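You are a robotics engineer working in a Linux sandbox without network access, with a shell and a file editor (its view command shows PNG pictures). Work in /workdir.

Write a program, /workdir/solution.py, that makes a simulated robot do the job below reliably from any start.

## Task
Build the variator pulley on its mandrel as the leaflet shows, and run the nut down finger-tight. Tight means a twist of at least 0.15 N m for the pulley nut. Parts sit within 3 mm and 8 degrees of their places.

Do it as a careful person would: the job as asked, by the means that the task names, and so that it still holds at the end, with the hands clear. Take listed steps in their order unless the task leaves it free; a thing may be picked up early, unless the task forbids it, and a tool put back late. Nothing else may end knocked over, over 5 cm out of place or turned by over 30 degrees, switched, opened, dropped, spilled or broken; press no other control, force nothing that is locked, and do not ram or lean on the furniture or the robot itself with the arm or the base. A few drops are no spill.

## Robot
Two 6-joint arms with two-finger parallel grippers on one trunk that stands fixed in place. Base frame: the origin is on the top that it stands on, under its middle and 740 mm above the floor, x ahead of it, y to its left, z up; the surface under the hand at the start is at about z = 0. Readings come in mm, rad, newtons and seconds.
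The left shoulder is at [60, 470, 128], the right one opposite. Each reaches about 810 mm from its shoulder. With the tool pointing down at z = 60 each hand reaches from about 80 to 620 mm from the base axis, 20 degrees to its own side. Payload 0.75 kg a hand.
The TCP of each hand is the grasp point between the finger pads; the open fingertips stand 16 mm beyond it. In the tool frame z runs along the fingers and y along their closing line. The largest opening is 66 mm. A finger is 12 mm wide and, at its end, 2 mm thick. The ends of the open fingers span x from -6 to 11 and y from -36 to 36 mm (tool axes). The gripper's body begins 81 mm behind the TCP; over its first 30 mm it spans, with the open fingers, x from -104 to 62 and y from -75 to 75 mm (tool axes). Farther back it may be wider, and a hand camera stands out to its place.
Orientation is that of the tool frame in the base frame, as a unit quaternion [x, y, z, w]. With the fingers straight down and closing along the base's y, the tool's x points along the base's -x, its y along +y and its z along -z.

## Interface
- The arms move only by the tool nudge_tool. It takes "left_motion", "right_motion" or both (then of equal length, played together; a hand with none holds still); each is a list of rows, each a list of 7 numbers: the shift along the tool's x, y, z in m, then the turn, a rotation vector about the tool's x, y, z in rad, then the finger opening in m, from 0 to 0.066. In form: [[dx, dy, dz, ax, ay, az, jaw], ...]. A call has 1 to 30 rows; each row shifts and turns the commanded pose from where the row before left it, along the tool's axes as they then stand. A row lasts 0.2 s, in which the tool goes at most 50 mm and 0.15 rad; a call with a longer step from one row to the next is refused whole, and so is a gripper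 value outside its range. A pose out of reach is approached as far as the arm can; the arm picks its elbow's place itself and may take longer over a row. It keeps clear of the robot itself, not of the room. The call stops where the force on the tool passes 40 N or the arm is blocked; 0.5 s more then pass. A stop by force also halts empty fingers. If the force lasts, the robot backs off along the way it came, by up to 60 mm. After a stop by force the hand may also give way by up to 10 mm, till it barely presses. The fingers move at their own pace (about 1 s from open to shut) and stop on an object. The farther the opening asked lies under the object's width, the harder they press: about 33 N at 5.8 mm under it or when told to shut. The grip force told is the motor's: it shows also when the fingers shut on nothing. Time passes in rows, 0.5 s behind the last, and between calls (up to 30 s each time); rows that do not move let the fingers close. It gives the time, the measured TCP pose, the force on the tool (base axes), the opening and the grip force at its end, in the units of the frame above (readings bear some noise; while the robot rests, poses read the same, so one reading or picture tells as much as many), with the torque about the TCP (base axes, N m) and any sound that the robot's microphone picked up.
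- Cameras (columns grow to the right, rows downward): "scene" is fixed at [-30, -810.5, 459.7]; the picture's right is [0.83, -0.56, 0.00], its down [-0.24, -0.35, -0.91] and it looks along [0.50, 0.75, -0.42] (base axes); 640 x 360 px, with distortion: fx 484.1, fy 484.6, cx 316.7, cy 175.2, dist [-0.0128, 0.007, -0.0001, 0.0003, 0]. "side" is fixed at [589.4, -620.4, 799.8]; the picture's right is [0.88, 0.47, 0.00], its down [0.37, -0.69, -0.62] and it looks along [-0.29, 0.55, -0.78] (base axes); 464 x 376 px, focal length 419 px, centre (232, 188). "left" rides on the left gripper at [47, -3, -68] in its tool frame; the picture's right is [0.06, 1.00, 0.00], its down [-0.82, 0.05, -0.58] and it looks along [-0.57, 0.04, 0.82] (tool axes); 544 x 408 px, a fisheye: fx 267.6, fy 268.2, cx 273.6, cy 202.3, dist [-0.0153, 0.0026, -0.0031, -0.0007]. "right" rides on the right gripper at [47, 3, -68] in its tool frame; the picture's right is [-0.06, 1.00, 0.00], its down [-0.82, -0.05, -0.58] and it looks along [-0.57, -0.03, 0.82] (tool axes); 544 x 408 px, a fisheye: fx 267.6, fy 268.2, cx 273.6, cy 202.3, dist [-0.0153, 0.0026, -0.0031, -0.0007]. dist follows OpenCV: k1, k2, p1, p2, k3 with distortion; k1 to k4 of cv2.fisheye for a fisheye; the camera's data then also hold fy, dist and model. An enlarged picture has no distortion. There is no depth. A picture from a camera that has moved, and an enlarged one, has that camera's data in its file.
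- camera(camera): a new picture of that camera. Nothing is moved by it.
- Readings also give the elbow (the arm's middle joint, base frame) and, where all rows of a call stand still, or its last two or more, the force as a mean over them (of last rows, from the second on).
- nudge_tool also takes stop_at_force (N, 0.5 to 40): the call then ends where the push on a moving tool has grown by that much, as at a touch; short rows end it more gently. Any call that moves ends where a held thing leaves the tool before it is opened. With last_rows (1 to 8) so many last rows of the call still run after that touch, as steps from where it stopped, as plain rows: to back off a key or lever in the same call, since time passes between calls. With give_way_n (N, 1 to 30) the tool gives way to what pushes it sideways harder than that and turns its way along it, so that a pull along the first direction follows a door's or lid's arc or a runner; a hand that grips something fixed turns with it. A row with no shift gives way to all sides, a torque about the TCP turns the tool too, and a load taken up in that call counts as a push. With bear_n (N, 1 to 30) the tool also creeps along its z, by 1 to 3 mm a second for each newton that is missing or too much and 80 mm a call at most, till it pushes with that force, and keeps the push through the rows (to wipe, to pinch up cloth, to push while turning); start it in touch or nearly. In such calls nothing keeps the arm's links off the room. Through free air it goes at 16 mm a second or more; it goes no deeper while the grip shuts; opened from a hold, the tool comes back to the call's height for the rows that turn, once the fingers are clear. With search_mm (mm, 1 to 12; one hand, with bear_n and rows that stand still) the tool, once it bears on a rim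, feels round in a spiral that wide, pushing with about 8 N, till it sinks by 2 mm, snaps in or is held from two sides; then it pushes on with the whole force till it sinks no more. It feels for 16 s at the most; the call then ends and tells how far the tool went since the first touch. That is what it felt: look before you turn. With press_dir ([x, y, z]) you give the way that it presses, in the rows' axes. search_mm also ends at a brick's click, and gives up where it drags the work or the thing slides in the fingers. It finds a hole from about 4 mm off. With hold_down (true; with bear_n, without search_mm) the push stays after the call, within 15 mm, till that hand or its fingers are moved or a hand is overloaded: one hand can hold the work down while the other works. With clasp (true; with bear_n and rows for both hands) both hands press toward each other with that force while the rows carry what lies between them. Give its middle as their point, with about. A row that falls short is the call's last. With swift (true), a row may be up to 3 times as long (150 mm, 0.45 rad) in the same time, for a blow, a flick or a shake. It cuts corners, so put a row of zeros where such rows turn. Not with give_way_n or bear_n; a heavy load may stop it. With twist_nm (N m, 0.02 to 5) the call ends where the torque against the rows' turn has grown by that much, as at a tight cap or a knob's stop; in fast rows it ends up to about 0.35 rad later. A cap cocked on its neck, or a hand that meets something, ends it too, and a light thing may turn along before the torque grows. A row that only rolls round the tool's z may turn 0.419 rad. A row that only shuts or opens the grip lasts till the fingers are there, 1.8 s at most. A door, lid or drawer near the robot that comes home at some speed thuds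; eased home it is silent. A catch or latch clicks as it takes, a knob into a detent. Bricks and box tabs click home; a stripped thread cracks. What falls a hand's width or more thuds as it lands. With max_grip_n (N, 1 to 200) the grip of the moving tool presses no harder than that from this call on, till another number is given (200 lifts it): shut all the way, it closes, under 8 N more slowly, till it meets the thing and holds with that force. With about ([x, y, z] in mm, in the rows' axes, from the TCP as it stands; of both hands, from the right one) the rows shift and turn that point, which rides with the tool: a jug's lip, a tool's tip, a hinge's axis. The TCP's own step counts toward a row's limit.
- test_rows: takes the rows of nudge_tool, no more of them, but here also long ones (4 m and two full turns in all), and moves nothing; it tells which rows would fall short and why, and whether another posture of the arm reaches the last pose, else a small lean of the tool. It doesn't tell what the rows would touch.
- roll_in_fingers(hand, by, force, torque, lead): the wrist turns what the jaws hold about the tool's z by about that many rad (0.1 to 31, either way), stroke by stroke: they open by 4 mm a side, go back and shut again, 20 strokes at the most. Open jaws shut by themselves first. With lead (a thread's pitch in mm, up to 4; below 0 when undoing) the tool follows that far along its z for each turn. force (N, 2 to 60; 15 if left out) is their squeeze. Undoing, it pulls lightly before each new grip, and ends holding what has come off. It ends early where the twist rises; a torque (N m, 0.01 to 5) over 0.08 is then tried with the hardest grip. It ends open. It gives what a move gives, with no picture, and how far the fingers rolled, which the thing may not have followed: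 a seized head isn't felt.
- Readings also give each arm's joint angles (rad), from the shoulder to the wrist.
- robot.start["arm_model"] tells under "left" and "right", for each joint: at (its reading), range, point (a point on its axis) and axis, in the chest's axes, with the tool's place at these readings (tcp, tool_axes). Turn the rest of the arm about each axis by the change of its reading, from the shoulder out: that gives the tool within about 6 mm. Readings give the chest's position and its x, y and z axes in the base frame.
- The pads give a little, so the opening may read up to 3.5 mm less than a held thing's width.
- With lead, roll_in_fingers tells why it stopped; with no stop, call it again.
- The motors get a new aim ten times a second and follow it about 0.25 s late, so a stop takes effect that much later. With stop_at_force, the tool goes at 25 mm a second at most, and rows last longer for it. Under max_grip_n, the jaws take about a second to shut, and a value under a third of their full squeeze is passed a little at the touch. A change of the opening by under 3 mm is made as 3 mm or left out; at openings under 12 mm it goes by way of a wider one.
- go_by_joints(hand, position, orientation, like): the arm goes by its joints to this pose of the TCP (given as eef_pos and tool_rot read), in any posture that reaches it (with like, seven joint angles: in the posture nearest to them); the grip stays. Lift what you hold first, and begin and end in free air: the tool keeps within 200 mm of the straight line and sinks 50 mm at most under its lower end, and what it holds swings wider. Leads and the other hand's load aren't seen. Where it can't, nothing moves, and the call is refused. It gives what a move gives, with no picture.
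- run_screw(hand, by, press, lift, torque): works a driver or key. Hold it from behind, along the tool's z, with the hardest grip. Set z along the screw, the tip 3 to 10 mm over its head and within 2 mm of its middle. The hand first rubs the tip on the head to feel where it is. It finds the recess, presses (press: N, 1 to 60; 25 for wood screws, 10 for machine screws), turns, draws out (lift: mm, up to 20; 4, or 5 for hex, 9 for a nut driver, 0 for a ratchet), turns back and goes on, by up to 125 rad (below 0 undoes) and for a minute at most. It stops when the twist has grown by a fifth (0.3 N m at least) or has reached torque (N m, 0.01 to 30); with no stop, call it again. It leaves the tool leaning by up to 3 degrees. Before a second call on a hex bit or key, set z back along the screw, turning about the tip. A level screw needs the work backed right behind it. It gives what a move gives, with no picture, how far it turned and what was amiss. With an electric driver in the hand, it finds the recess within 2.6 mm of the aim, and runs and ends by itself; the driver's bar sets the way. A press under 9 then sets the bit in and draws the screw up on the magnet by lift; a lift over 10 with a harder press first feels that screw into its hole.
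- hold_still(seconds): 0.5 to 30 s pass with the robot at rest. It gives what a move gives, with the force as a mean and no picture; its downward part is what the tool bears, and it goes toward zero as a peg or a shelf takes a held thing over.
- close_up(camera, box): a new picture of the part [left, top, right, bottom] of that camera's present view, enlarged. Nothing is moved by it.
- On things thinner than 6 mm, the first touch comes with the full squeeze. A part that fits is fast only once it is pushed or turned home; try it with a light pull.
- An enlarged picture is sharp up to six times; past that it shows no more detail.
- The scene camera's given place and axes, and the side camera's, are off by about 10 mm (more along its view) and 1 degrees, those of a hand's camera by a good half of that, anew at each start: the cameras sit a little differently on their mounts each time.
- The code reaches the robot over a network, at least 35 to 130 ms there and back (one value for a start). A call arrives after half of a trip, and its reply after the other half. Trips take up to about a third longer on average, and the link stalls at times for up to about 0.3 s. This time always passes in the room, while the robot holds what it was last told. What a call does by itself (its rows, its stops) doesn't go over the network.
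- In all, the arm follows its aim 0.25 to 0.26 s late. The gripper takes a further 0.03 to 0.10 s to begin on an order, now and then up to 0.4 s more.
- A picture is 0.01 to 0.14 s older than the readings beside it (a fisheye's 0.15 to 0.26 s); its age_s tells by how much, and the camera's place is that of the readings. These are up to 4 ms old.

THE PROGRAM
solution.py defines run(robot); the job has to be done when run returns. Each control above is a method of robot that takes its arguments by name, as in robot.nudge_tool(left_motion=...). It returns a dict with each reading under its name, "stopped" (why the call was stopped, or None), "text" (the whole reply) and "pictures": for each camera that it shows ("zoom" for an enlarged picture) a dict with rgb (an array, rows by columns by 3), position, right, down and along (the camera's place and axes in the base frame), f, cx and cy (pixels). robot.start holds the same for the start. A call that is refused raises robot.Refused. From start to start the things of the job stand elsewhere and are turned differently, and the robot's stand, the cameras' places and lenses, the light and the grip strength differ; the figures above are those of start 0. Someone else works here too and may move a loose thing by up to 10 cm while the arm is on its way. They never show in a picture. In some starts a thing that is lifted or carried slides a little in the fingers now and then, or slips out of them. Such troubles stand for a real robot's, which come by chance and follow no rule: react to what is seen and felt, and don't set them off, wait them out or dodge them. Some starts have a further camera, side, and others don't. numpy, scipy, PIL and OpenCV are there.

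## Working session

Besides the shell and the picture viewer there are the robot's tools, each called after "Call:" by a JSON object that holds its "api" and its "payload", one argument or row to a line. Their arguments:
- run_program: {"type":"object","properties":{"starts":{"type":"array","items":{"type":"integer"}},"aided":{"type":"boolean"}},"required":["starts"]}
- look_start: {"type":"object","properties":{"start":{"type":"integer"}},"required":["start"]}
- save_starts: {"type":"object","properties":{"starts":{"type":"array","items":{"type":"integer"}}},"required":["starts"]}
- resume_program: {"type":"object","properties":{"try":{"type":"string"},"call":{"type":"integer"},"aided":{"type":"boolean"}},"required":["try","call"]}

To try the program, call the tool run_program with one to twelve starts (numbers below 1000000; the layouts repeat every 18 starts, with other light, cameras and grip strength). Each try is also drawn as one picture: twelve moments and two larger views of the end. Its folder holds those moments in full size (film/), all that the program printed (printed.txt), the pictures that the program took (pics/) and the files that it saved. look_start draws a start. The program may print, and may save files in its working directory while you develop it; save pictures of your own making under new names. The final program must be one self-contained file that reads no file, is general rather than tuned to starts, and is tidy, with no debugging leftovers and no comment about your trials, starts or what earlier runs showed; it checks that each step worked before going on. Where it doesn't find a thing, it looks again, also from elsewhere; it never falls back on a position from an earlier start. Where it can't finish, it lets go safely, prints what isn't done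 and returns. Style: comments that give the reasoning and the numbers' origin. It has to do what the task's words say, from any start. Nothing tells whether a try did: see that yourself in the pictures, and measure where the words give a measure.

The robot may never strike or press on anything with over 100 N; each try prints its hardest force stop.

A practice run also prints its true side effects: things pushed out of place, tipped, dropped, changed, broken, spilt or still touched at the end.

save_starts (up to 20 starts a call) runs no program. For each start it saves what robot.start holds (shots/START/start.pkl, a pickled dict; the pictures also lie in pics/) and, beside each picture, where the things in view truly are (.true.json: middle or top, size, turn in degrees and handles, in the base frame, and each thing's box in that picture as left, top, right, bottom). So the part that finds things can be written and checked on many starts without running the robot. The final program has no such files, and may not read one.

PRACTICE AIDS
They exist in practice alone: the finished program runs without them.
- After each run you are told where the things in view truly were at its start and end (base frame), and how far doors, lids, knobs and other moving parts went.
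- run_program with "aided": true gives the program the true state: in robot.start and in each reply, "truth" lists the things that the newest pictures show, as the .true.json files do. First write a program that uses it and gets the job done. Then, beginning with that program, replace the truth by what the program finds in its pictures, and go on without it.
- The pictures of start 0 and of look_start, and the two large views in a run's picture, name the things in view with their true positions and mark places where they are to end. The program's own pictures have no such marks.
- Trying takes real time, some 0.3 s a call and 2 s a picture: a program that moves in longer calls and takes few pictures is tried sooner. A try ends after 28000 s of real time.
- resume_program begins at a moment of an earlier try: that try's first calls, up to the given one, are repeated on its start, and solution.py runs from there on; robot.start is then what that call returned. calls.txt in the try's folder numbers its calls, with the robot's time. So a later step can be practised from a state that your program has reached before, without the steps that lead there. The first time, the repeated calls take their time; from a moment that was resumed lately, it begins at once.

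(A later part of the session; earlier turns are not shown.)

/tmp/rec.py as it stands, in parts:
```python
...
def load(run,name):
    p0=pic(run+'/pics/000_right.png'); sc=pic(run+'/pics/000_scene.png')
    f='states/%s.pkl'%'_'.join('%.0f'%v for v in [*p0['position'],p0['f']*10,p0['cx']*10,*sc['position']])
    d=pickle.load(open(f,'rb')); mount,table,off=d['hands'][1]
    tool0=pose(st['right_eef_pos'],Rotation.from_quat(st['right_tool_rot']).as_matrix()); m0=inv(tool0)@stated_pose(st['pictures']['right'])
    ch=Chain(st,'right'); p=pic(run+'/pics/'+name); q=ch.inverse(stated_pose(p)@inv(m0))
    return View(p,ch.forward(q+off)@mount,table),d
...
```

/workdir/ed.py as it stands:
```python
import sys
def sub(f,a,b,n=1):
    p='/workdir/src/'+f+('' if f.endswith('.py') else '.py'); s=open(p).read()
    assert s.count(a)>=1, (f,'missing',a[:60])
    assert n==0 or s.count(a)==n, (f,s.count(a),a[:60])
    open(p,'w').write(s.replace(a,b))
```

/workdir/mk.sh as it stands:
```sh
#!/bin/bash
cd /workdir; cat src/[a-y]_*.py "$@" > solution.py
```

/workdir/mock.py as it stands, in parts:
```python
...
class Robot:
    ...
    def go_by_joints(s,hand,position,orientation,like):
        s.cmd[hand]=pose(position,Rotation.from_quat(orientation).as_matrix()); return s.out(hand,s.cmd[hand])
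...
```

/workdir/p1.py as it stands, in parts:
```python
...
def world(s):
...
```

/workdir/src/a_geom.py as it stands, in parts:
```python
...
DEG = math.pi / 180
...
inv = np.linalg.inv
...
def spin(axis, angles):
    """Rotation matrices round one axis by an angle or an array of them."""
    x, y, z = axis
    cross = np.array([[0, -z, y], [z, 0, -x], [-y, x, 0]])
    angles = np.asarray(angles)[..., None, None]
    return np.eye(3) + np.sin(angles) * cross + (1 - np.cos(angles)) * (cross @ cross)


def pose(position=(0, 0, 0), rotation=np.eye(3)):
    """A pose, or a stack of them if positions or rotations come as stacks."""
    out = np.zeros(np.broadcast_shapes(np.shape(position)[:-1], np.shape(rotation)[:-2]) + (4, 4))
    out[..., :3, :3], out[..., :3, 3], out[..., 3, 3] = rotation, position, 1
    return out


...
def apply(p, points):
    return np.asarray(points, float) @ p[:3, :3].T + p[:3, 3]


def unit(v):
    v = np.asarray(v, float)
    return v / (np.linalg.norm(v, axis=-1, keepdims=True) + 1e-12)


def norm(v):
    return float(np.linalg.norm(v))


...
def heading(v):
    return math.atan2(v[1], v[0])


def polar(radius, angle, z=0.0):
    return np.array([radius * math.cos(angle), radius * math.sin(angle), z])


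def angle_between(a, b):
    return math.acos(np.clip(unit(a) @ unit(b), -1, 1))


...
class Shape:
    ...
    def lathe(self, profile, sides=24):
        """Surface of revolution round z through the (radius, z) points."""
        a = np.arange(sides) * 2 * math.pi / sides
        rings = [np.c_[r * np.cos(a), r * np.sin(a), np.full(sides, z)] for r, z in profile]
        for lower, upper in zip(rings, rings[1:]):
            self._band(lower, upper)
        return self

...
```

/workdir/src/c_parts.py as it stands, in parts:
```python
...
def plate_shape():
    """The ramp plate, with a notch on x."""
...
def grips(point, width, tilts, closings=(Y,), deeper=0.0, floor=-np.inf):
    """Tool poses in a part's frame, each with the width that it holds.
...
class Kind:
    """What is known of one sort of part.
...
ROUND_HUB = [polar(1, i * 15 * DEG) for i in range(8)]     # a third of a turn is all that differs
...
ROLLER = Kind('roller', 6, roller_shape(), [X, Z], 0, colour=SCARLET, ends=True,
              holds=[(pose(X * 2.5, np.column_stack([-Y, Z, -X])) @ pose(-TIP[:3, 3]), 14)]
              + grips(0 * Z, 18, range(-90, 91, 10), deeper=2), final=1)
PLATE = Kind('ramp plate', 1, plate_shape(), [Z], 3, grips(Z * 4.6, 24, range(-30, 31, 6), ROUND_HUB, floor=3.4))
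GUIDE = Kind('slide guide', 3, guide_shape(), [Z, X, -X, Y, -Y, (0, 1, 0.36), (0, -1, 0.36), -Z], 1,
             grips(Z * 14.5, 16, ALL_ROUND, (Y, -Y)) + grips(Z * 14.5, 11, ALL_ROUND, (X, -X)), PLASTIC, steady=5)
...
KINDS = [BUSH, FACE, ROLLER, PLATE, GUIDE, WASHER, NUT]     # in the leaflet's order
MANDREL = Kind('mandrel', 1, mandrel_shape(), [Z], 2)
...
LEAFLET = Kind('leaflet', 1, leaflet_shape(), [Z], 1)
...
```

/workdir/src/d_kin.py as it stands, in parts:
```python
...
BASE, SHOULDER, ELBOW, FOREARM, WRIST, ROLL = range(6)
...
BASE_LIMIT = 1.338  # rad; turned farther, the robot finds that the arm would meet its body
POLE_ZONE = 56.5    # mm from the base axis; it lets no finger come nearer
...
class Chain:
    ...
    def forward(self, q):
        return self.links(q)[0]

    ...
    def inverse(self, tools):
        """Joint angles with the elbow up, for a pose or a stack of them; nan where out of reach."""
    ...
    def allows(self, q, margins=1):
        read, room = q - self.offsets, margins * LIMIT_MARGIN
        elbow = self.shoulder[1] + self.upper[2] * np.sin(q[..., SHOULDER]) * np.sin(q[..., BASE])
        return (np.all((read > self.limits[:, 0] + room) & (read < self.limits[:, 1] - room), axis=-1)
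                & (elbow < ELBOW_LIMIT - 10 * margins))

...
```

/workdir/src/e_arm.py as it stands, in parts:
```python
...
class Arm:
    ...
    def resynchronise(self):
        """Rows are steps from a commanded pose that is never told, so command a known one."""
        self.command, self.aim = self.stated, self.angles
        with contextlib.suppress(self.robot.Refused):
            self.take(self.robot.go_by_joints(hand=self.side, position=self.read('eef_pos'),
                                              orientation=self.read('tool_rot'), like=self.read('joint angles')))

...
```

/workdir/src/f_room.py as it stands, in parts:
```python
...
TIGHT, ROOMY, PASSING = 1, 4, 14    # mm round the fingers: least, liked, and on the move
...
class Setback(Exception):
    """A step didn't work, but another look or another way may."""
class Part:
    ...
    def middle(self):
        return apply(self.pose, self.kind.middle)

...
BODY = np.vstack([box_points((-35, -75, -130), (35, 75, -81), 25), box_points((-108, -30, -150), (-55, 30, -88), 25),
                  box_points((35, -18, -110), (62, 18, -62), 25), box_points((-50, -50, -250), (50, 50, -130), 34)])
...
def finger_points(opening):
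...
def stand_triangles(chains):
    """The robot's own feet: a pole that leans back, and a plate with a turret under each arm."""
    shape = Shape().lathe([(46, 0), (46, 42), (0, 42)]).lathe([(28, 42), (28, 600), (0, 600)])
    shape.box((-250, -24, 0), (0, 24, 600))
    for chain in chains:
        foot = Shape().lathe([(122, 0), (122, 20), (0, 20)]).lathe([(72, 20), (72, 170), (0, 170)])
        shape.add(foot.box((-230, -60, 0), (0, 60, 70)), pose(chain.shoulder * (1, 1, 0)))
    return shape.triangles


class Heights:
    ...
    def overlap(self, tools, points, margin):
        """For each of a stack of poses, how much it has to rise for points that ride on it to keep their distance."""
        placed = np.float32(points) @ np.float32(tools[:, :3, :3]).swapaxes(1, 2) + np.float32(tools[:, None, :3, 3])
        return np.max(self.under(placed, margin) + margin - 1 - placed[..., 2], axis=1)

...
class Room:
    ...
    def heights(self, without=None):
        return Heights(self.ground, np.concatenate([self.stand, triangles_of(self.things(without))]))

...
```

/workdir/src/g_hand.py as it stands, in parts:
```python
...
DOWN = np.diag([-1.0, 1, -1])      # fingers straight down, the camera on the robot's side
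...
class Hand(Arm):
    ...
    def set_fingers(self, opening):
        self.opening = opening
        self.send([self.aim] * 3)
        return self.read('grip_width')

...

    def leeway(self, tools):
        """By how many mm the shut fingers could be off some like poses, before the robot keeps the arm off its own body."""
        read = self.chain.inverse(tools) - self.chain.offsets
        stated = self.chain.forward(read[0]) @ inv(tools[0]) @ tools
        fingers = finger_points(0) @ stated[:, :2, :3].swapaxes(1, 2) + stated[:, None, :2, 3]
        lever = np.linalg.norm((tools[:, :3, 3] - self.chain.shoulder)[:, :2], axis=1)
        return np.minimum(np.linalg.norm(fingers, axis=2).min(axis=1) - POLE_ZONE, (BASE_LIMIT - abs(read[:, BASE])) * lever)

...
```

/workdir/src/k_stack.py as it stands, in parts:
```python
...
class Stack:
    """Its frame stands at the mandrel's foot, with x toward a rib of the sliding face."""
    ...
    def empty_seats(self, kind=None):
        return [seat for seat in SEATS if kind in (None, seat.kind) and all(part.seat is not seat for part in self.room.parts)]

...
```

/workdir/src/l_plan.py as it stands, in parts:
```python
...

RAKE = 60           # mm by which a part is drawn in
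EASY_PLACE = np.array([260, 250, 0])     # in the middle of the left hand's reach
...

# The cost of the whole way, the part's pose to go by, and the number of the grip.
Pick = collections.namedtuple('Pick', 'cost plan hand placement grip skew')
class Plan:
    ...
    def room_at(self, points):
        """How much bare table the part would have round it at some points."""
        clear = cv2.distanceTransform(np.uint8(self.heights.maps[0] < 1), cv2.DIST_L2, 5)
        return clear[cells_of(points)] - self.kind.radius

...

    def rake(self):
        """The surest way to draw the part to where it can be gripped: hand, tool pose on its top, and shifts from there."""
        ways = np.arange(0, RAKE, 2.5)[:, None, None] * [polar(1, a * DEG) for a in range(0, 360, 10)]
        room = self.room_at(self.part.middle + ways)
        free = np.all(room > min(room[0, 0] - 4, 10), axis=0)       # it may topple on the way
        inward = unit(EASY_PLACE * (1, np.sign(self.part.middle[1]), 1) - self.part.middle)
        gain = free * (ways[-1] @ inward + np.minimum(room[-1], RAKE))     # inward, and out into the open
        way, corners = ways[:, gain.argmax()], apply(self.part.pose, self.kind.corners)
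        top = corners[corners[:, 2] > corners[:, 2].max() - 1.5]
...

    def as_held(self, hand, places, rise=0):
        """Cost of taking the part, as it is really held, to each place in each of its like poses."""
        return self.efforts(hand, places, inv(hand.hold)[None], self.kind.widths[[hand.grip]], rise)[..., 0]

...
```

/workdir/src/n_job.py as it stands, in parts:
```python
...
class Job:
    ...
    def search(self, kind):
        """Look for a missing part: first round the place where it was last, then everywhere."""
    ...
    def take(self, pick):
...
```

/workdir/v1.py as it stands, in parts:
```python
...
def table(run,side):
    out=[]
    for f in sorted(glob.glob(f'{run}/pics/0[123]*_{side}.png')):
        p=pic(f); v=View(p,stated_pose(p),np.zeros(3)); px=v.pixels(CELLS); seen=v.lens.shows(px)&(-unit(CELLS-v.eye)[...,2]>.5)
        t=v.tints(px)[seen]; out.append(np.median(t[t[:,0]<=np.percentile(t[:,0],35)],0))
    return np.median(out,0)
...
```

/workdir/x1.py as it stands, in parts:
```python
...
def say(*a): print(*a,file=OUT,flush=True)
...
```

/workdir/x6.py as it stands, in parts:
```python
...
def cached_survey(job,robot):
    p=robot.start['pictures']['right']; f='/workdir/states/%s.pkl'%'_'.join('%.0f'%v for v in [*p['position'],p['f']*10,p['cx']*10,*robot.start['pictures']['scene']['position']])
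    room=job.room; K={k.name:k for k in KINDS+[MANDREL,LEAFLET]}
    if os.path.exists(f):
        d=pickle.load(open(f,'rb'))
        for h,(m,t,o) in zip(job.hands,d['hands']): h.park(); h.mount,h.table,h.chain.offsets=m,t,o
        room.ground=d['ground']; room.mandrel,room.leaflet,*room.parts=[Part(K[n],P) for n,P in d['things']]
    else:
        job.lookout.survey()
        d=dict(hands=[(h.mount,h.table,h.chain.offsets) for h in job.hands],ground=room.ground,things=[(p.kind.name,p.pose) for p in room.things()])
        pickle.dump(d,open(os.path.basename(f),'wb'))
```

```bash
cd /workdir; cat > /tmp/hook.py <<'E'
import sys; sys.path.insert(0,'/workdir')
from p1 import *
hands,room=world(7); stack=Stack(room)
for h in hands: h.leeway=Hand.leeway.__get__(h)
K={k.name:k for k in KINDS+[MANDREL,LEAFLET]}
TURNS=np.array([spin(Z, way * DEG) @ spin(Y, -lean * DEG) @ DOWN for way in range(140, 190, 2) for lean in range(60, 88)])
CAM=np.array([(62,s*18,z) for s in(-1,1) for z in(-81,-110)]+[(55,s*18,-62) for s in(-1,1)])
f=sorted(glob.glob('states/*.pkl'))[0]
d=pickle.load(open(f,'rb')); hands[1].chain.offsets=d['hands'][1][2]; room.ground=d['ground']; room.mandrel,room.leaflet,*room.parts=[Part(K[n],P) for n,P in d['things']]
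g=[p for p in room.parts if p.middle[0]<0][0]; hand=hands[1]; print(hand.chain.hand,hand.chain.limits)
def leeway(tools,w):
    read=hand.chain.inverse(tools)-hand.chain.offsets
    stated=hand.chain.forward(read[0])@inv(tools[0])@tools
    F=finger_points(w)@stated[:,:2,:3].swapaxes(1,2)+stated[:,None,:2,3]
    lever=np.linalg.norm((tools[:,:3,3]-hand.chain.shoulder)[:,:2],axis=1)
    return np.minimum(np.linalg.norm(F,axis=2).min(axis=1)-POLE_ZONE,(BASE_LIMIT-abs(read[:,BASE]))*lever)
H=room.heights(); top=20.6
skin=np.array([polar(10,a*DEG)+Z*z for a in range(0,360,15) for z in (0.5,2,4,6,8,11,14,18)])
for zt in (22,27):
  for t in (-56,-42,-28,-14,0,14,28,42,56):
    hold=inv(grips(Z*zt,20,[t])[0][0]); S=apply(hold,skin); res=[]
    low=(S@TURNS.swapaxes(1,2)); low=low[np.arange(len(TURNS)),low[...,2].argmin(axis=1)]
    for back in range(8,24,2):
      for side in (-6,-3,0):
        ax=unit(TURNS[:,:,2]*(1,1,0)); P=g.middle*(1,1,0)+ax*back+np.cross(-Z,ax)*side+Z*(top-5)
        tools=pose(P-low,TURNS); ok=hand.chain.allows(hand.chain.inverse(tools),0); tools=tools[ok]
        if not len(tools): continue
        ok=(H.overlap(tools,S,1)<=0)&(H.overlap(tools,CAM,1)<=-2)&(H.overlap(tools,finger_points(19),1)<=0); tools=tools[ok]
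        if not len(tools): continue
        l=leeway(tools,19); i=l.argmax(); T=tools[i]
        res.append((round(l[i],1),back,side,round(heading(T[:,2])/DEG),round(angle_between(T[:3,2],-Z)/DEG),round(angle_between((T@hold)[:3,2],Z)/DEG)))
    print(zt,t,[tuple(map(float,r)) for r in sorted(res)[::-1][:3]])
E
OMP_NUM_THREADS=1 python3 /tmp/hook.py
```

```text
199.8180172056564 [[-1.34  1.34]
 [-1.82  1.22]
 [ 0.03  3.11]
 [-3.05  3.05]
 [ 0.    2.2 ]
 [-3.05  3.05]]
22 -56 []
22 -42 []
22 -28 [(-9.9, 14.0, -6.0, 158.0, 75.0, 47.0), (-10.3, 16.0, -6.0, 158.0, 76.0, 48.0), (-13.1, 16.0, -3.0, 158.0, 76.0, 48.0)]
22 -14 [(-7.8, 18.0, -6.0, 156.0, 75.0, 61.0), (-10.6, 18.0, -3.0, 156.0, 75.0, 61.0), (-11.9, 20.0, -6.0, 160.0, 75.0, 61.0)]
22 0 []
22 14 []
22 28 []
22 42 []
22 56 []
27 -56 [(-12.3, 12.0, -6.0, 160.0, 80.0, 24.0)]
27 -42 [(-6.0, 14.0, -6.0, 154.0, 79.0, 37.0), (-8.7, 14.0, -3.0, 154.0, 79.0, 37.0), (-10.2, 16.0, -6.0, 158.0, 79.0, 37.0)]
27 -28 [(-2.4, 14.0, -6.0, 152.0, 77.0, 49.0), (-2.8, 16.0, -6.0, 152.0, 78.0, 50.0), (-5.3, 18.0, -6.0, 154.0, 78.0, 50.0)]
27 -14 [(-2.1, 18.0, -6.0, 152.0, 76.0, 62.0), (-2.8, 20.0, -6.0, 152.0, 76.0, 62.0), (-5.2, 18.0, -3.0, 152.0, 75.0, 61.0)]
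27 0 [(-15.5, 20.0, -6.0, 164.0, 68.0, 68.0), (-15.9, 22.0, -6.0, 164.0, 69.0, 69.0)]
27 14 []
27 28 []
27 42 []
27 56 []
```

```bash
cd /workdir; python3 - <<'E'
s=open('/tmp/hook.py').read()
a=s.index("H=room.heights()")
s=s[:a]+'''
room.stand=np.concatenate([room.stand,Shape().lathe([(46,42),(46,80),(0,80)]).triangles])
room.parts=[p for p in room.parts if p.kind is not ROLLER]
H=room.heights(); top=20.6
TURNS=np.array([spin(Z, way * DEG) @ spin(Y, -lean * DEG) @ DOWN for way in range(120, 190, 3) for lean in range(56, 88,2)])
skin=np.array([polar(r,a*DEG)+Z*z for a in range(0,360,6) for z in (0,3.9) for r in (43.7,38,32,26,20)])
for t in (-24,-30,-36,-42,-48,-54):
    hold=inv(grips(Z*4.6,24,[t],floor=3.4)[0][0]); S=apply(hold,skin); res=[]
    low=(S@TURNS.swapaxes(1,2)); low=low[np.arange(len(TURNS)),low[...,2].argmin(axis=1)]
    for back in range(12,40,3):
      for side in (-18,-12,-6,0):
        ax=unit(TURNS[:,:,2]*(1,1,0)); P=g.middle*(1,1,0)+ax*back+np.cross(-Z,ax)*side+Z*7
        tools=pose(P-low,TURNS); ok=hand.chain.allows(hand.chain.inverse(tools),0); tools=tools[ok]
        if not len(tools): continue
        ok=(H.overlap(tools,S,3)<=0)&(H.overlap(tools,CAM,1)<=-3)&(H.overlap(tools,finger_points(23),1)<=0); tools=tools[ok]
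        if not len(tools): continue
        l=leeway(tools,23); i=l.argmax(); T=tools[i]
        res.append((round(l[i],1),back,side,round(heading(T[:,2])/DEG),round(angle_between(T[:3,2],-Z)/DEG),round(angle_between((T@hold)[:3,2],Z)/DEG)))
    print(t,[tuple(map(float,r)) for r in sorted(res)[::-1][:4]])
for t in (24,30,36,42,48,54):
    hold=inv(grips(Z*4.6,24,[t],floor=3.4)[0][0]); S=apply(hold,skin); res=[]
    low=(S@TURNS.swapaxes(1,2)); low=low[np.arange(len(TURNS)),low[...,2].argmin(axis=1)]
    for back in range(12,40,3):
      for side in (-18,-12,-6,0):
        ax=unit(TURNS[:,:,2]*(1,1,0)); P=g.middle*(1,1,0)+ax*back+np.cross(-Z,ax)*side+Z*7
        tools=pose(P-low,TURNS); ok=hand.chain.allows(hand.chain.inverse(tools),0); tools=tools[ok]
        if not len(tools): continue
        ok=(H.overlap(tools,S,3)<=0)&(H.overlap(tools,CAM,1)<=-3)&(H.overlap(tools,finger_points(23),1)<=0); tools=tools[ok]
        if not len(tools): continue
        l=leeway(tools,23); i=l.argmax(); T=tools[i]
        res.append((round(l[i],1),back,side,round(heading(T[:,2])/DEG),round(angle_between(T[:3,2],-Z)/DEG),round(angle_between((T@hold)[:3,2],Z)/DEG)))
    print(t,[tuple(map(float,r)) for r in sorted(res)[::-1][:4]])
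'''
open('/tmp/hook2.py','w').write(s)
E
OMP_NUM_THREADS=1 python3 /tmp/hook2.py
```

```text
199.8180172056564 [[-1.34  1.34]
 [-1.82  1.22]
 [ 0.03  3.11]
 [-3.05  3.05]
 [ 0.    2.2 ]
 [-3.05  3.05]]
-24 []
-30 []
-36 []
-42 []
-48 []
-54 []
24 [(2.9, 18.0, -18.0, 156.0, 82.0, 106.0), (0.8, 15.0, -18.0, 156.0, 78.0, 102.0), (0.5, 21.0, -18.0, 156.0, 82.0, 106.0), (0.1, 18.0, -12.0, 153.0, 82.0, 106.0)]
30 [(2.8, 18.0, -18.0, 156.0, 78.0, 108.0), (2.6, 21.0, -18.0, 156.0, 80.0, 110.0), (1.0, 18.0, -12.0, 153.0, 80.0, 110.0), (-0.9, 24.0, -18.0, 159.0, 80.0, 110.0)]
36 [(4.7, 21.0, -18.0, 156.0, 80.0, 116.0), (3.4, 24.0, -18.0, 156.0, 80.0, 116.0), (1.1, 27.0, -18.0, 156.0, 80.0, 116.0), (1.0, 18.0, -12.0, 153.0, 76.0, 112.0)]
42 [(6.2, 21.0, -18.0, 153.0, 78.0, 120.0), (4.2, 24.0, -18.0, 156.0, 78.0, 120.0), (2.7, 27.0, -18.0, 156.0, 78.0, 120.0), (0.2, 24.0, -12.0, 153.0, 76.0, 118.0)]
48 [(7.3, 24.0, -18.0, 153.0, 78.0, 126.0), (4.7, 27.0, -18.0, 156.0, 78.0, 126.0), (3.1, 30.0, -18.0, 156.0, 78.0, 126.0), (2.9, 21.0, -18.0, 156.0, 72.0, 120.0)]
54 [(8.2, 24.0, -18.0, 153.0, 76.0, 130.0), (5.2, 27.0, -18.0, 156.0, 76.0, 130.0), (3.9, 30.0, -18.0, 156.0, 76.0, 130.0), (1.1, 33.0, -18.0, 156.0, 76.0, 130.0)]
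```

```bash
cd /workdir; cp -r src old/src_044; OMP_NUM_THREADS=1 python3 - <<'E'
from ed import sub
p='/workdir/src/l_plan.py'; s=open(p).read()
a=s.index("    def rake(self):"); b=s.index("    def as_held(self")
new='''    def rake(self, hands, hold):
        """How to set the held plate's rim down behind the part and draw it in: hand, tool pose, and shifts from there."""
        blade, width = apply(hold, BLADE), round(PLATE.widths[RAKE_GRIP])
        foot, with_part = self.part.middle * (1, 1, 0), self.room.heights()
        inward = unit(EASY_PLACE * (1, np.sign(foot[1]), 1) - foot)

        def clear(tools, heights):
            return np.max([heights.overlap(tools, blade, ROOMY), heights.overlap(tools, finger_points(width), ROOMY),
                           heights.overlap(tools, BODY, TIGHT)], axis=0) <= 0

        best, chosen = -np.inf, None
        for hand, turn in itertools.product(hands, spin(Z, np.arange(0, 360, 2) * DEG)):
            way = np.arange(0, RAKE, 2.5)[:, None] * -turn[:, 0]
            if way[-1] @ inward < RAKE / 2 or self.room_at(foot + way).min() < min(self.room_at(foot) - 4, 10):
                continue
            turns = turn @ spin(Y, -np.arange(50, 86, 2) * DEG) @ DOWN
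            lowest = np.array([t @ blade[np.argmin(blade @ t[2])] for t in turns])
            tools = pose(foot + (RIM_PLACES @ turn.T)[:, None] - lowest, turns)
            places, leans = np.nonzero(hand.chain.allows(hand.chain.inverse(tools), 0.5))
            tools = tools[places, leans]
            if len(tools):
                # Off its middle the rim is higher, so that a toppled part may slip out under it.
                worth = np.minimum(hand.leeway(tools, width), 6) - np.abs(RIM_PLACES[places]) @ (0.03, 0.2, 0)
                fit = worth > best
                fit[fit] = clear(tools[fit], with_part) & clear(pose(way[len(way) // 2]) @ tools[fit], self.heights)
                if fit.any():
                    best, tool = worth[fit].max(), tools[fit][worth[fit].argmax()]
                    chosen = hand, tool, way[np.logical_and.accumulate(clear(pose(way) @ tool, self.heights))]
                    note = RIM_PLACES[places][fit][worth[fit].argmax()]  # DBG
        if not chosen:
            raise Setback(f'a {self.kind.name} is out of reach')
        say('  rake', best, note, hand.leeway(chosen[1][None], width))  # DBG
        return chosen

'''
s=s[:a]+new+s[b:]
a=s.index("RAKE = 60 "); b=s.index("# The cost of the whole way")
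s=s[:a]+'''# A part that no grip reaches is drawn in with the ramp plate, held on edge as a scraper.
RAKE = 80           # mm by which it is drawn
EASY_PLACE = np.array([260, 250, 0])     # in the middle of the left hand's reach
BLADE = np.array([polar(r, a * DEG) + Z * z for r in range(23, 45, 3) for a in range(0, 360, 4) for z in (0, 4)])
# The grip in which a point between two notches stands out farthest on the camera's side.
RAKE_GRIP = np.argmax(apply(inv(PLATE.grips), np.array([polar(44, a * DEG) for a in (60, 180, 300)])) @ (1, 0, 1))
# Where the rim's lowest point may go: behind the part, beside it, and just clear of the table.
RIM_PLACES = np.array(list(itertools.product(range(10, 34, 2), range(-24, 25, 3), [ROOMY])))

'''+s[b:]
open(p,'w').write(s)
sub('g_hand','def leeway(self, tools):','def leeway(self, tools, width):')
sub('g_hand','"""By how many mm the shut fingers could be off','"""By how many mm the fingers could be off')
sub('g_hand','fingers = finger_points(0) @ stated','fingers = finger_points(width) @ stated')
sub('f_room','Shape().lathe([(46, 0), (46, 42), (0, 42)]).lathe([(28, 42), (28, 600), (0, 600)])','Shape().lathe([(46, 0), (46, 42), (0, 42)]).lathe([(28, 42), (28, 600), (0, 600)])')
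E
sed -n 1,216p src/a_geom.py | grep -n "def \|^[A-Z]" ; grep -n -A6 "^def apply\|^def inv\|^def pose\|^def spin" src/a_geom.py
```

```text
13:DEG = math.pi / 180
14:X, Y, Z = np.eye(3)
22:def rot(vector):
26:def rotvec(matrix):
35:def spin(axis, angles):
43:def pose(position=(0, 0, 0), rotation=np.eye(3)):
50:def turned(vector, about=(0, 0, 0)):
56:def upright(position, yaw=0.0):
60:def raised(p, height):
64:def apply(p, points):
68:def unit(v):
73:def norm(v):
77:def wrap(angle, period=2 * math.pi):
81:def heading(v):
85:def polar(radius, angle, z=0.0):
89:def angle_between(a, b):
93:def swing(a, b):
98:def difference(a, b):
103:def displaced(p, step):
111:NOTHING = np.zeros((0, 3, 3))
115:    def __init__(self):
121:    def line(self, a, b, step=1.0):
127:    def outline(self, corners, step=1.0):
132:    def circle(self, radius, z, step=1.0, start=0.0, end=2 * math.pi):
138:    def flanks(self, radius, low, high, step=1.0):
143:    def lathe(self, profile, sides=24):
151:    def block(self, lower, upper):
159:    def box(self, low, high):
163:    def add(self, other, placement, edges=True):
171:    def samples(self, eye):
183:    def _edge(self, points, tangents):
188:    def _faces(self, triangles):
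191:    def _band(self, lower, upper):
197:def rectangle(x0, x1, y0, y1, z):
201:def hexagon(radius, z):
205:def first_hit(eye, rays, triangles):
35:def spin(axis, angles):
36-    """Rotation matrices round one axis by an angle or an array of them."""
37-    x, y, z = axis
38-    cross = np.array([[0, -z, y], [z, 0, -x], [-y, x, 0]])
39-    angles = np.asarray(angles)[..., None, None]
40-    return np.eye(3) + np.sin(angles) * cross + (1 - np.cos(angles)) * (cross @ cross)
41-
--
43:def pose(position=(0, 0, 0), rotation=np.eye(3)):
44-    """A pose, or a stack of them if positions or rotations come as stacks."""
45-    out = np.zeros(np.broadcast_shapes(np.shape(position)[:-1], np.shape(rotation)[:-2]) + (4, 4))
46-    out[..., :3, :3], out[..., :3, 3], out[..., 3, 3] = rotation, position, 1
47-    return out
48-
49-
--
64:def apply(p, points):
65-    return np.asarray(points, float) @ p[:3, :3].T + p[:3, 3]
66-
67-
68-def unit(v):
69-    v = np.asarray(v, float)
70-    return v / (np.linalg.norm(v, axis=-1, keepdims=True) + 1e-12)
```

```bash
cd /workdir; OMP_NUM_THREADS=1 python3 - <<'E'
from ed import sub
sub('l_plan','''# The grip in which a point between two notches stands out farthest on the camera's side.
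RAKE_GRIP = np.argmax(apply(inv(PLATE.grips), np.array([polar(44, a * DEG) for a in (60, 180, 300)])) @ (1, 0, 1))
''','''RAKE_GRIP = len(PLATE.grips) - 1
''')
sub('c_parts',"""PLATE = Kind('ramp plate', 1, plate_shape(), [Z], 3, grips(Z * 4.6, 24, range(-30, 31, 6), ROUND_HUB, floor=3.4))
""","""# In the plate's last grip, the rim between two notches stands far out on the camera's side.
PLATE = Kind('ramp plate', 1, plate_shape(), [Z], 3, grips(Z * 4.6, 24, range(-30, 31, 6), ROUND_HUB, floor=3.4)
             + grips(Z * 4.6, 24, [36], floor=3.4), final=-1)
""")
E
cat > /tmp/v7.py <<'E'
import sys; sys.path.insert(0,'/workdir')
from p1 import *
say=print
import dev; dev.say=print
hands,room=world(7); stack=Stack(room)
for h in hands: h.leeway=Hand.leeway.__get__(h)
K={k.name:k for k in KINDS+[MANDREL,LEAFLET]}
for f in sorted(glob.glob('states/*.pkl'))[:3]:
    d=pickle.load(open(f,'rb')); hands[1].chain.offsets=d['hands'][1][2]; room.ground=d['ground']; room.mandrel,room.leaflet,*room.parts=[Part(K[n],P) for n,P in d['things']]
    room.parts=[p for p in room.parts if p.kind is not ROLLER]
    g=[p for p in room.parts if p.middle[0]<0][0]; seat=stack.empty_seats(GUIDE)[0]
    for tilt in (30,36,42):
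        t=time.time(); hold=inv(grips(Z*4.6,24,[tilt],floor=3.4)[0][0])
        plan=Plan(hands,room,g,stack.frame@seat.pose,seat.entry)
        try: h,T,s=plan.rake(hands,hold)
        except Setback as e: print(tilt,e); continue
        B=apply(T@hold,BLADE); r=min(np.linalg.norm((B+w)[:,:2],axis=1).min() for w in s)
        print(tilt,g.middle,'%.1fs'%(time.time()-t),h.side,T[:3,3],round(heading(T[:,2])/DEG),round(angle_between(T[:3,2],-Z)/DEG),round(heading(s[-1])/DEG),norm(s[-1]),'pole',r)
E
OMP_NUM_THREADS=1 python3 /tmp/v7.py
```

```text
  rake -2.531214063321876 [22 24  4] [4.01]
30 [-50.06 -60.55  10.59] 6.5s right [-48.57 -86.63  50.61] 160 80 -20 67.5 pole 54.048131498495614
  rake -1.8472659896678767 [22 21  4] [3.01]
36 [-50.06 -60.55  10.59] 5.7s right [-46.47 -85.14  49.67] 156 78 -24 67.5 pole 52.706423881851585
  rake -1.6317021991650615 [24 24  4] [3.89]
42 [-50.06 -60.55  10.59] 5.8s right [-46.01 -88.07  48.5 ] 158 76 -22 77.5 pole 54.9221781053869
  rake -2.0166629716672526 [22 24  4] [3.44]
30 [-49.31 -60.74  10.58] 3.6s right [-48.73 -86.86  50.61] 158 80 -22 70.0 pole 54.81601378281289
  rake -2.5461576830666908 [24 24  4] [2.97]
36 [-49.31 -60.74  10.58] 5.2s right [-47.84 -87.22  49.67] 158 78 -22 67.5 pole 54.81507495645457
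  rake -3.0362628539219285 [26 24  4] [3.63]
42 [-49.31 -60.74  10.58] 5.3s right [-46.18 -87.42  48.5 ] 160 76 -20 77.5 pole 53.96737826762472
  rake -1.2496275979716884 [22 24  4] [5.38]
30 [-51.07 -63.19   9.28] 3.8s right [-49.58 -89.27  50.61] 160 80 -20 70.0 pole 56.868812930101775
  rake -1.4369732692879298 [24 24  4] [5.34]
36 [-51.07 -63.19   9.28] 4.1s right [-48.68 -89.6   49.67] 160 78 -20 67.5 pole 56.87100816694179
  rake -0.649512875402178 [24 24  4] [5.97]
42 [-51.07 -63.19   9.28] 5.4s right [-46.06 -90.55  48.5 ] 160 76 -20 77.5 pole 56.868707511706454
```

```bash
cd /workdir; cat > x9.py <<'E'

def run(robot):
    h=Hand(robot,'right'); ch=h.chain
    for opening in (23,1):
      h.set_fingers(opening)
      for az,lean in ((156,78),(146,78)):
        R=spin(Z,az*DEG)@spin(Y,-lean*DEG)@DOWN
        T0=pose((-10,-140,90),R)
        r=robot.go_by_joints(hand='right',position=T0[:3,3].tolist(),orientation=Rotation.from_matrix(R).as_quat().tolist()); h.take(r)
        for x in (-35,-20,0):
          for z in (30,45,55,65,80):
            P=[pose((x,-125,z),R)]+[pose((x,y,z),R) for y in np.arange(-100,-44,2.)]
            rows=[]; c=T0
            for p in P: d=inv(c)@p; c=p; rows.append(np.r_[d[:3,3]/1000,0,0,0,opening/1000].tolist())
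            t=robot.test_rows(right_motion=rows)['text']
            import re
            m=re.search(r'rows? (\d+)',t); k=int(m.group(1))-1 if m else None
            if k is None: say(opening,az,x,z,'free',t[:80]); continue
            F=apply(P[k],finger_points(opening)); rr=np.linalg.norm(F[:,:2],axis=1)
            say(opening,az,x,z,'y',P[k][1,3],'r %.1f'%rr.min(),F[rr.argmin()],'base %.3f'%ch.inverse(P[k])[0],t[:110] if z==30 and x==-35 else '')
        robot.go_by_joints(hand='right',position=[100,-250,200],orientation=Rotation.from_matrix(R).as_quat().tolist())
        h.take(robot.hold_still(seconds=0.5)); h.resynchronise()
E
./mk.sh x1.py x9.py
```

```text
(no output)
```

Call:
{"api": "run_program", "payload": {
  "starts": [7]
}}

```text
start 7: the program ran to its end; ended at 36 s after 79 calls; force stops 0; side effects: none; picture: runs/045_start7/film.png
truly, at the start (base frame, mm): steel bush middle [332.0, 207.0, 17.0], turned -57.0 degrees; sliding pulley face middle [208.0, 309.0, 19.0], turned 175.0 degrees; ramp plate middle [377.0, 472.0, 5.0], turned 92.0 degrees; roller weight middle [141.0, -70.0, 17.0], turned -90.0 degrees; roller weight middle [141.0, -115.0, 17.0], turned -90.0 degrees; roller weight middle [141.0, -160.0, 17.0], turned -90.0 degrees; roller weight middle [179.0, -70.0, 17.0], turned -90.0 degrees; roller weight middle [179.0, -115.0, 17.0], turned -90.0 degrees; roller weight middle [179.0, -160.0, 17.0], turned -90.0 degrees; slide guide middle [106.0, 79.0, 10.0], turned 28.0 degrees; slide guide middle [346.0, -212.0, 10.0], turned 96.0 degrees; slide guide middle [-45.0, -60.0, 10.0], turned 108.0 degrees; thick washer middle [267.0, -194.0, 18.0], turned -90.0 degrees; pulley nut middle [327.0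, -40.0, 7.0], turned -60.0 degrees; leaflet middle [471.0, 30.0, 133.0], turned -89.0 degrees
truly, at the end (base frame, mm): steel bush middle [332.0, 207.0, 17.0], turned -57.0 degrees; sliding pulley face middle [208.0, 309.0, 19.0], turned 175.0 degrees; ramp plate middle [377.0, 472.0, 5.0], turned 92.0 degrees; roller weight middle [141.0, -70.0, 17.0], turned -90.0 degrees; roller weight middle [141.0, -115.0, 17.0], turned -90.0 degrees; roller weight middle [141.0, -160.0, 17.0], turned -90.0 degrees; roller weight middle [179.0, -70.0, 17.0], turned -90.0 degrees; roller weight middle [179.0, -115.0, 17.0], turned -90.0 degrees; roller weight middle [179.0, -160.0, 17.0], turned -90.0 degrees; slide guide middle [106.0, 79.0, 10.0], turned 28.0 degrees; slide guide middle [346.0, -212.0, 10.0], turned 96.0 degrees; slide guide middle [-45.0, -60.0, 10.0], turned 108.0 degrees; thick washer middle [267.0, -194.0, 18.0], turned -90.0 degrees; pulley nut middle [327.0, -40.0, 7.0], turned -60.0 degrees; leaflet middle [471.0, 30.0, 133.0], turned -89.0 degrees
```

```bash
cd /workdir; cat runs/045_start7/out.txt | cut -c1-220; tail -5 runs/045_start7/printed.txt
```

```text
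23 156 -35 30 y -68.0 r 47.0 [  4.919 -46.738  55.577] base 1.317 right hand would fall short: row 18, 19, 20, 21, 22, 23, 24, 25, 26, 27, 28, 29 (row 18: the arm would meet th
23 156 -35 45 y -68.0 r 47.0 [  4.919 -46.738  70.577] base 1.317 
23 156 -35 55 free every row is in reach
23 156 -35 65 free every row is in reach
23 156 -35 80 free every row is in reach
23 156 -20 30 y -68.0 r 48.0 [ -1.902 -47.956  43.574] base 1.274 
23 156 -20 45 free every row is in reach
23 156 -20 55 free every row is in reach
23 156 -20 65 free every row is in reach
23 156 -20 80 free every row is in reach
23 156 0 30 y -68.0 r 49.0 [  5.203 -48.676  36.482] base 1.219 
23 156 0 45 free every row is in reach
23 156 0 55 free every row is in reach
23 156 0 65 free every row is in reach
23 156 0 80 free every row is in reach
23 146 -35 30 y -68.0 r 52.7 [ -3.832 -52.581  49.03 ] base 1.346 right hand would fall short: row 18, 19, 20, 21, 22, 23, 24, 25, 26, 27, 28, 29 (row 18: the arm would meet th
23 146 -35 45 y -68.0 r 52.7 [ -3.832 -52.581  64.03 ] base 1.346 
23 146 -35 55 free every row is in reach
23 146 -35 65 free every row is in reach
23 146 -35 80 free every row is in reach
23 146 -20 30 y -68.0 r 50.9 [ -5.602 -50.579  39.755] base 1.298 
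23 146 -20 45 free every row is in reach
23 146 -20 55 free every row is in reach
23 146 -20 65 free every row is in reach
23 146 -20 80 free every row is in reach
23 146 0 30 y -70.0 r 50.5 [ -6.316 -50.107  28.299] base 1.233 
23 146 0 45 free every row is in reach
23 146 0 55 free every row is in reach
23 146 0 65 free every row is in reach
23 146 0 80 free every row is in reach
1 156 -35 30 y -58.0 r 46.8 [  0.445 -46.787  55.577] base 1.325 right hand would fall short: row 23, 24, 25, 26, 27, 28, 29 (row 23: the arm would meet the robot's body; shor
1 156 -35 45 y -56.0 r 44.8 [  0.445 -44.787  70.577] base 1.326 
1 156 -35 55 free every row is in reach
1 156 -35 65 free every row is in reach
1 156 -35 80 free every row is in reach
1 156 -20 30 y -58.0 r 47.6 [  3.542 -47.452  49.03 ] base 1.283 
1 156 -20 45 free every row is in reach
1 156 -20 55 free every row is in reach
1 156 -20 65 free every row is in reach
1 156 -20 80 free every row is in reach
1 156 0 30 y -58.0 r 48.7 [  0.729 -48.725  36.482] base 1.228 
1 156 0 45 free every row is in reach
1 156 0 55 free every row is in reach
1 156 0 65 free every row is in reach
1 156 0 80 free every row is in reach
1 146 -35 30 y -68.0 r 62.5 [ -9.984 -61.7    49.03 ] base 1.346 right hand would fall short: row 18, 19, 20, 21, 22, 23, 24, 25, 26, 27, 28, 29 (row 18: the arm would meet th
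1 146 -35 45 y -68.0 r 62.5 [ -9.984 -61.7    64.03 ] base 1.346 
1 146 -35 55 free every row is in reach
1 146 -35 65 free every row is in reach
1 146 -35 80 free every row is in reach
1 146 -20 30 y -56.0 r 48.8 [ -4.848 -48.523  43.574] base 1.308 
1 146 -20 45 free every row is in reach
1 146 -20 55 free every row is in reach
1 146 -20 65 free every row is in reach
1 146 -20 80 free every row is in reach
1 146 0 30 y -60.0 r 50.4 [ -6.549 -49.933  31.572] base 1.244 
1 146 0 45 free every row is in reach
1 146 0 55 free every row is in reach
1 146 0 65 free every row is in reach
1 146 0 80 free every row is in reach
```

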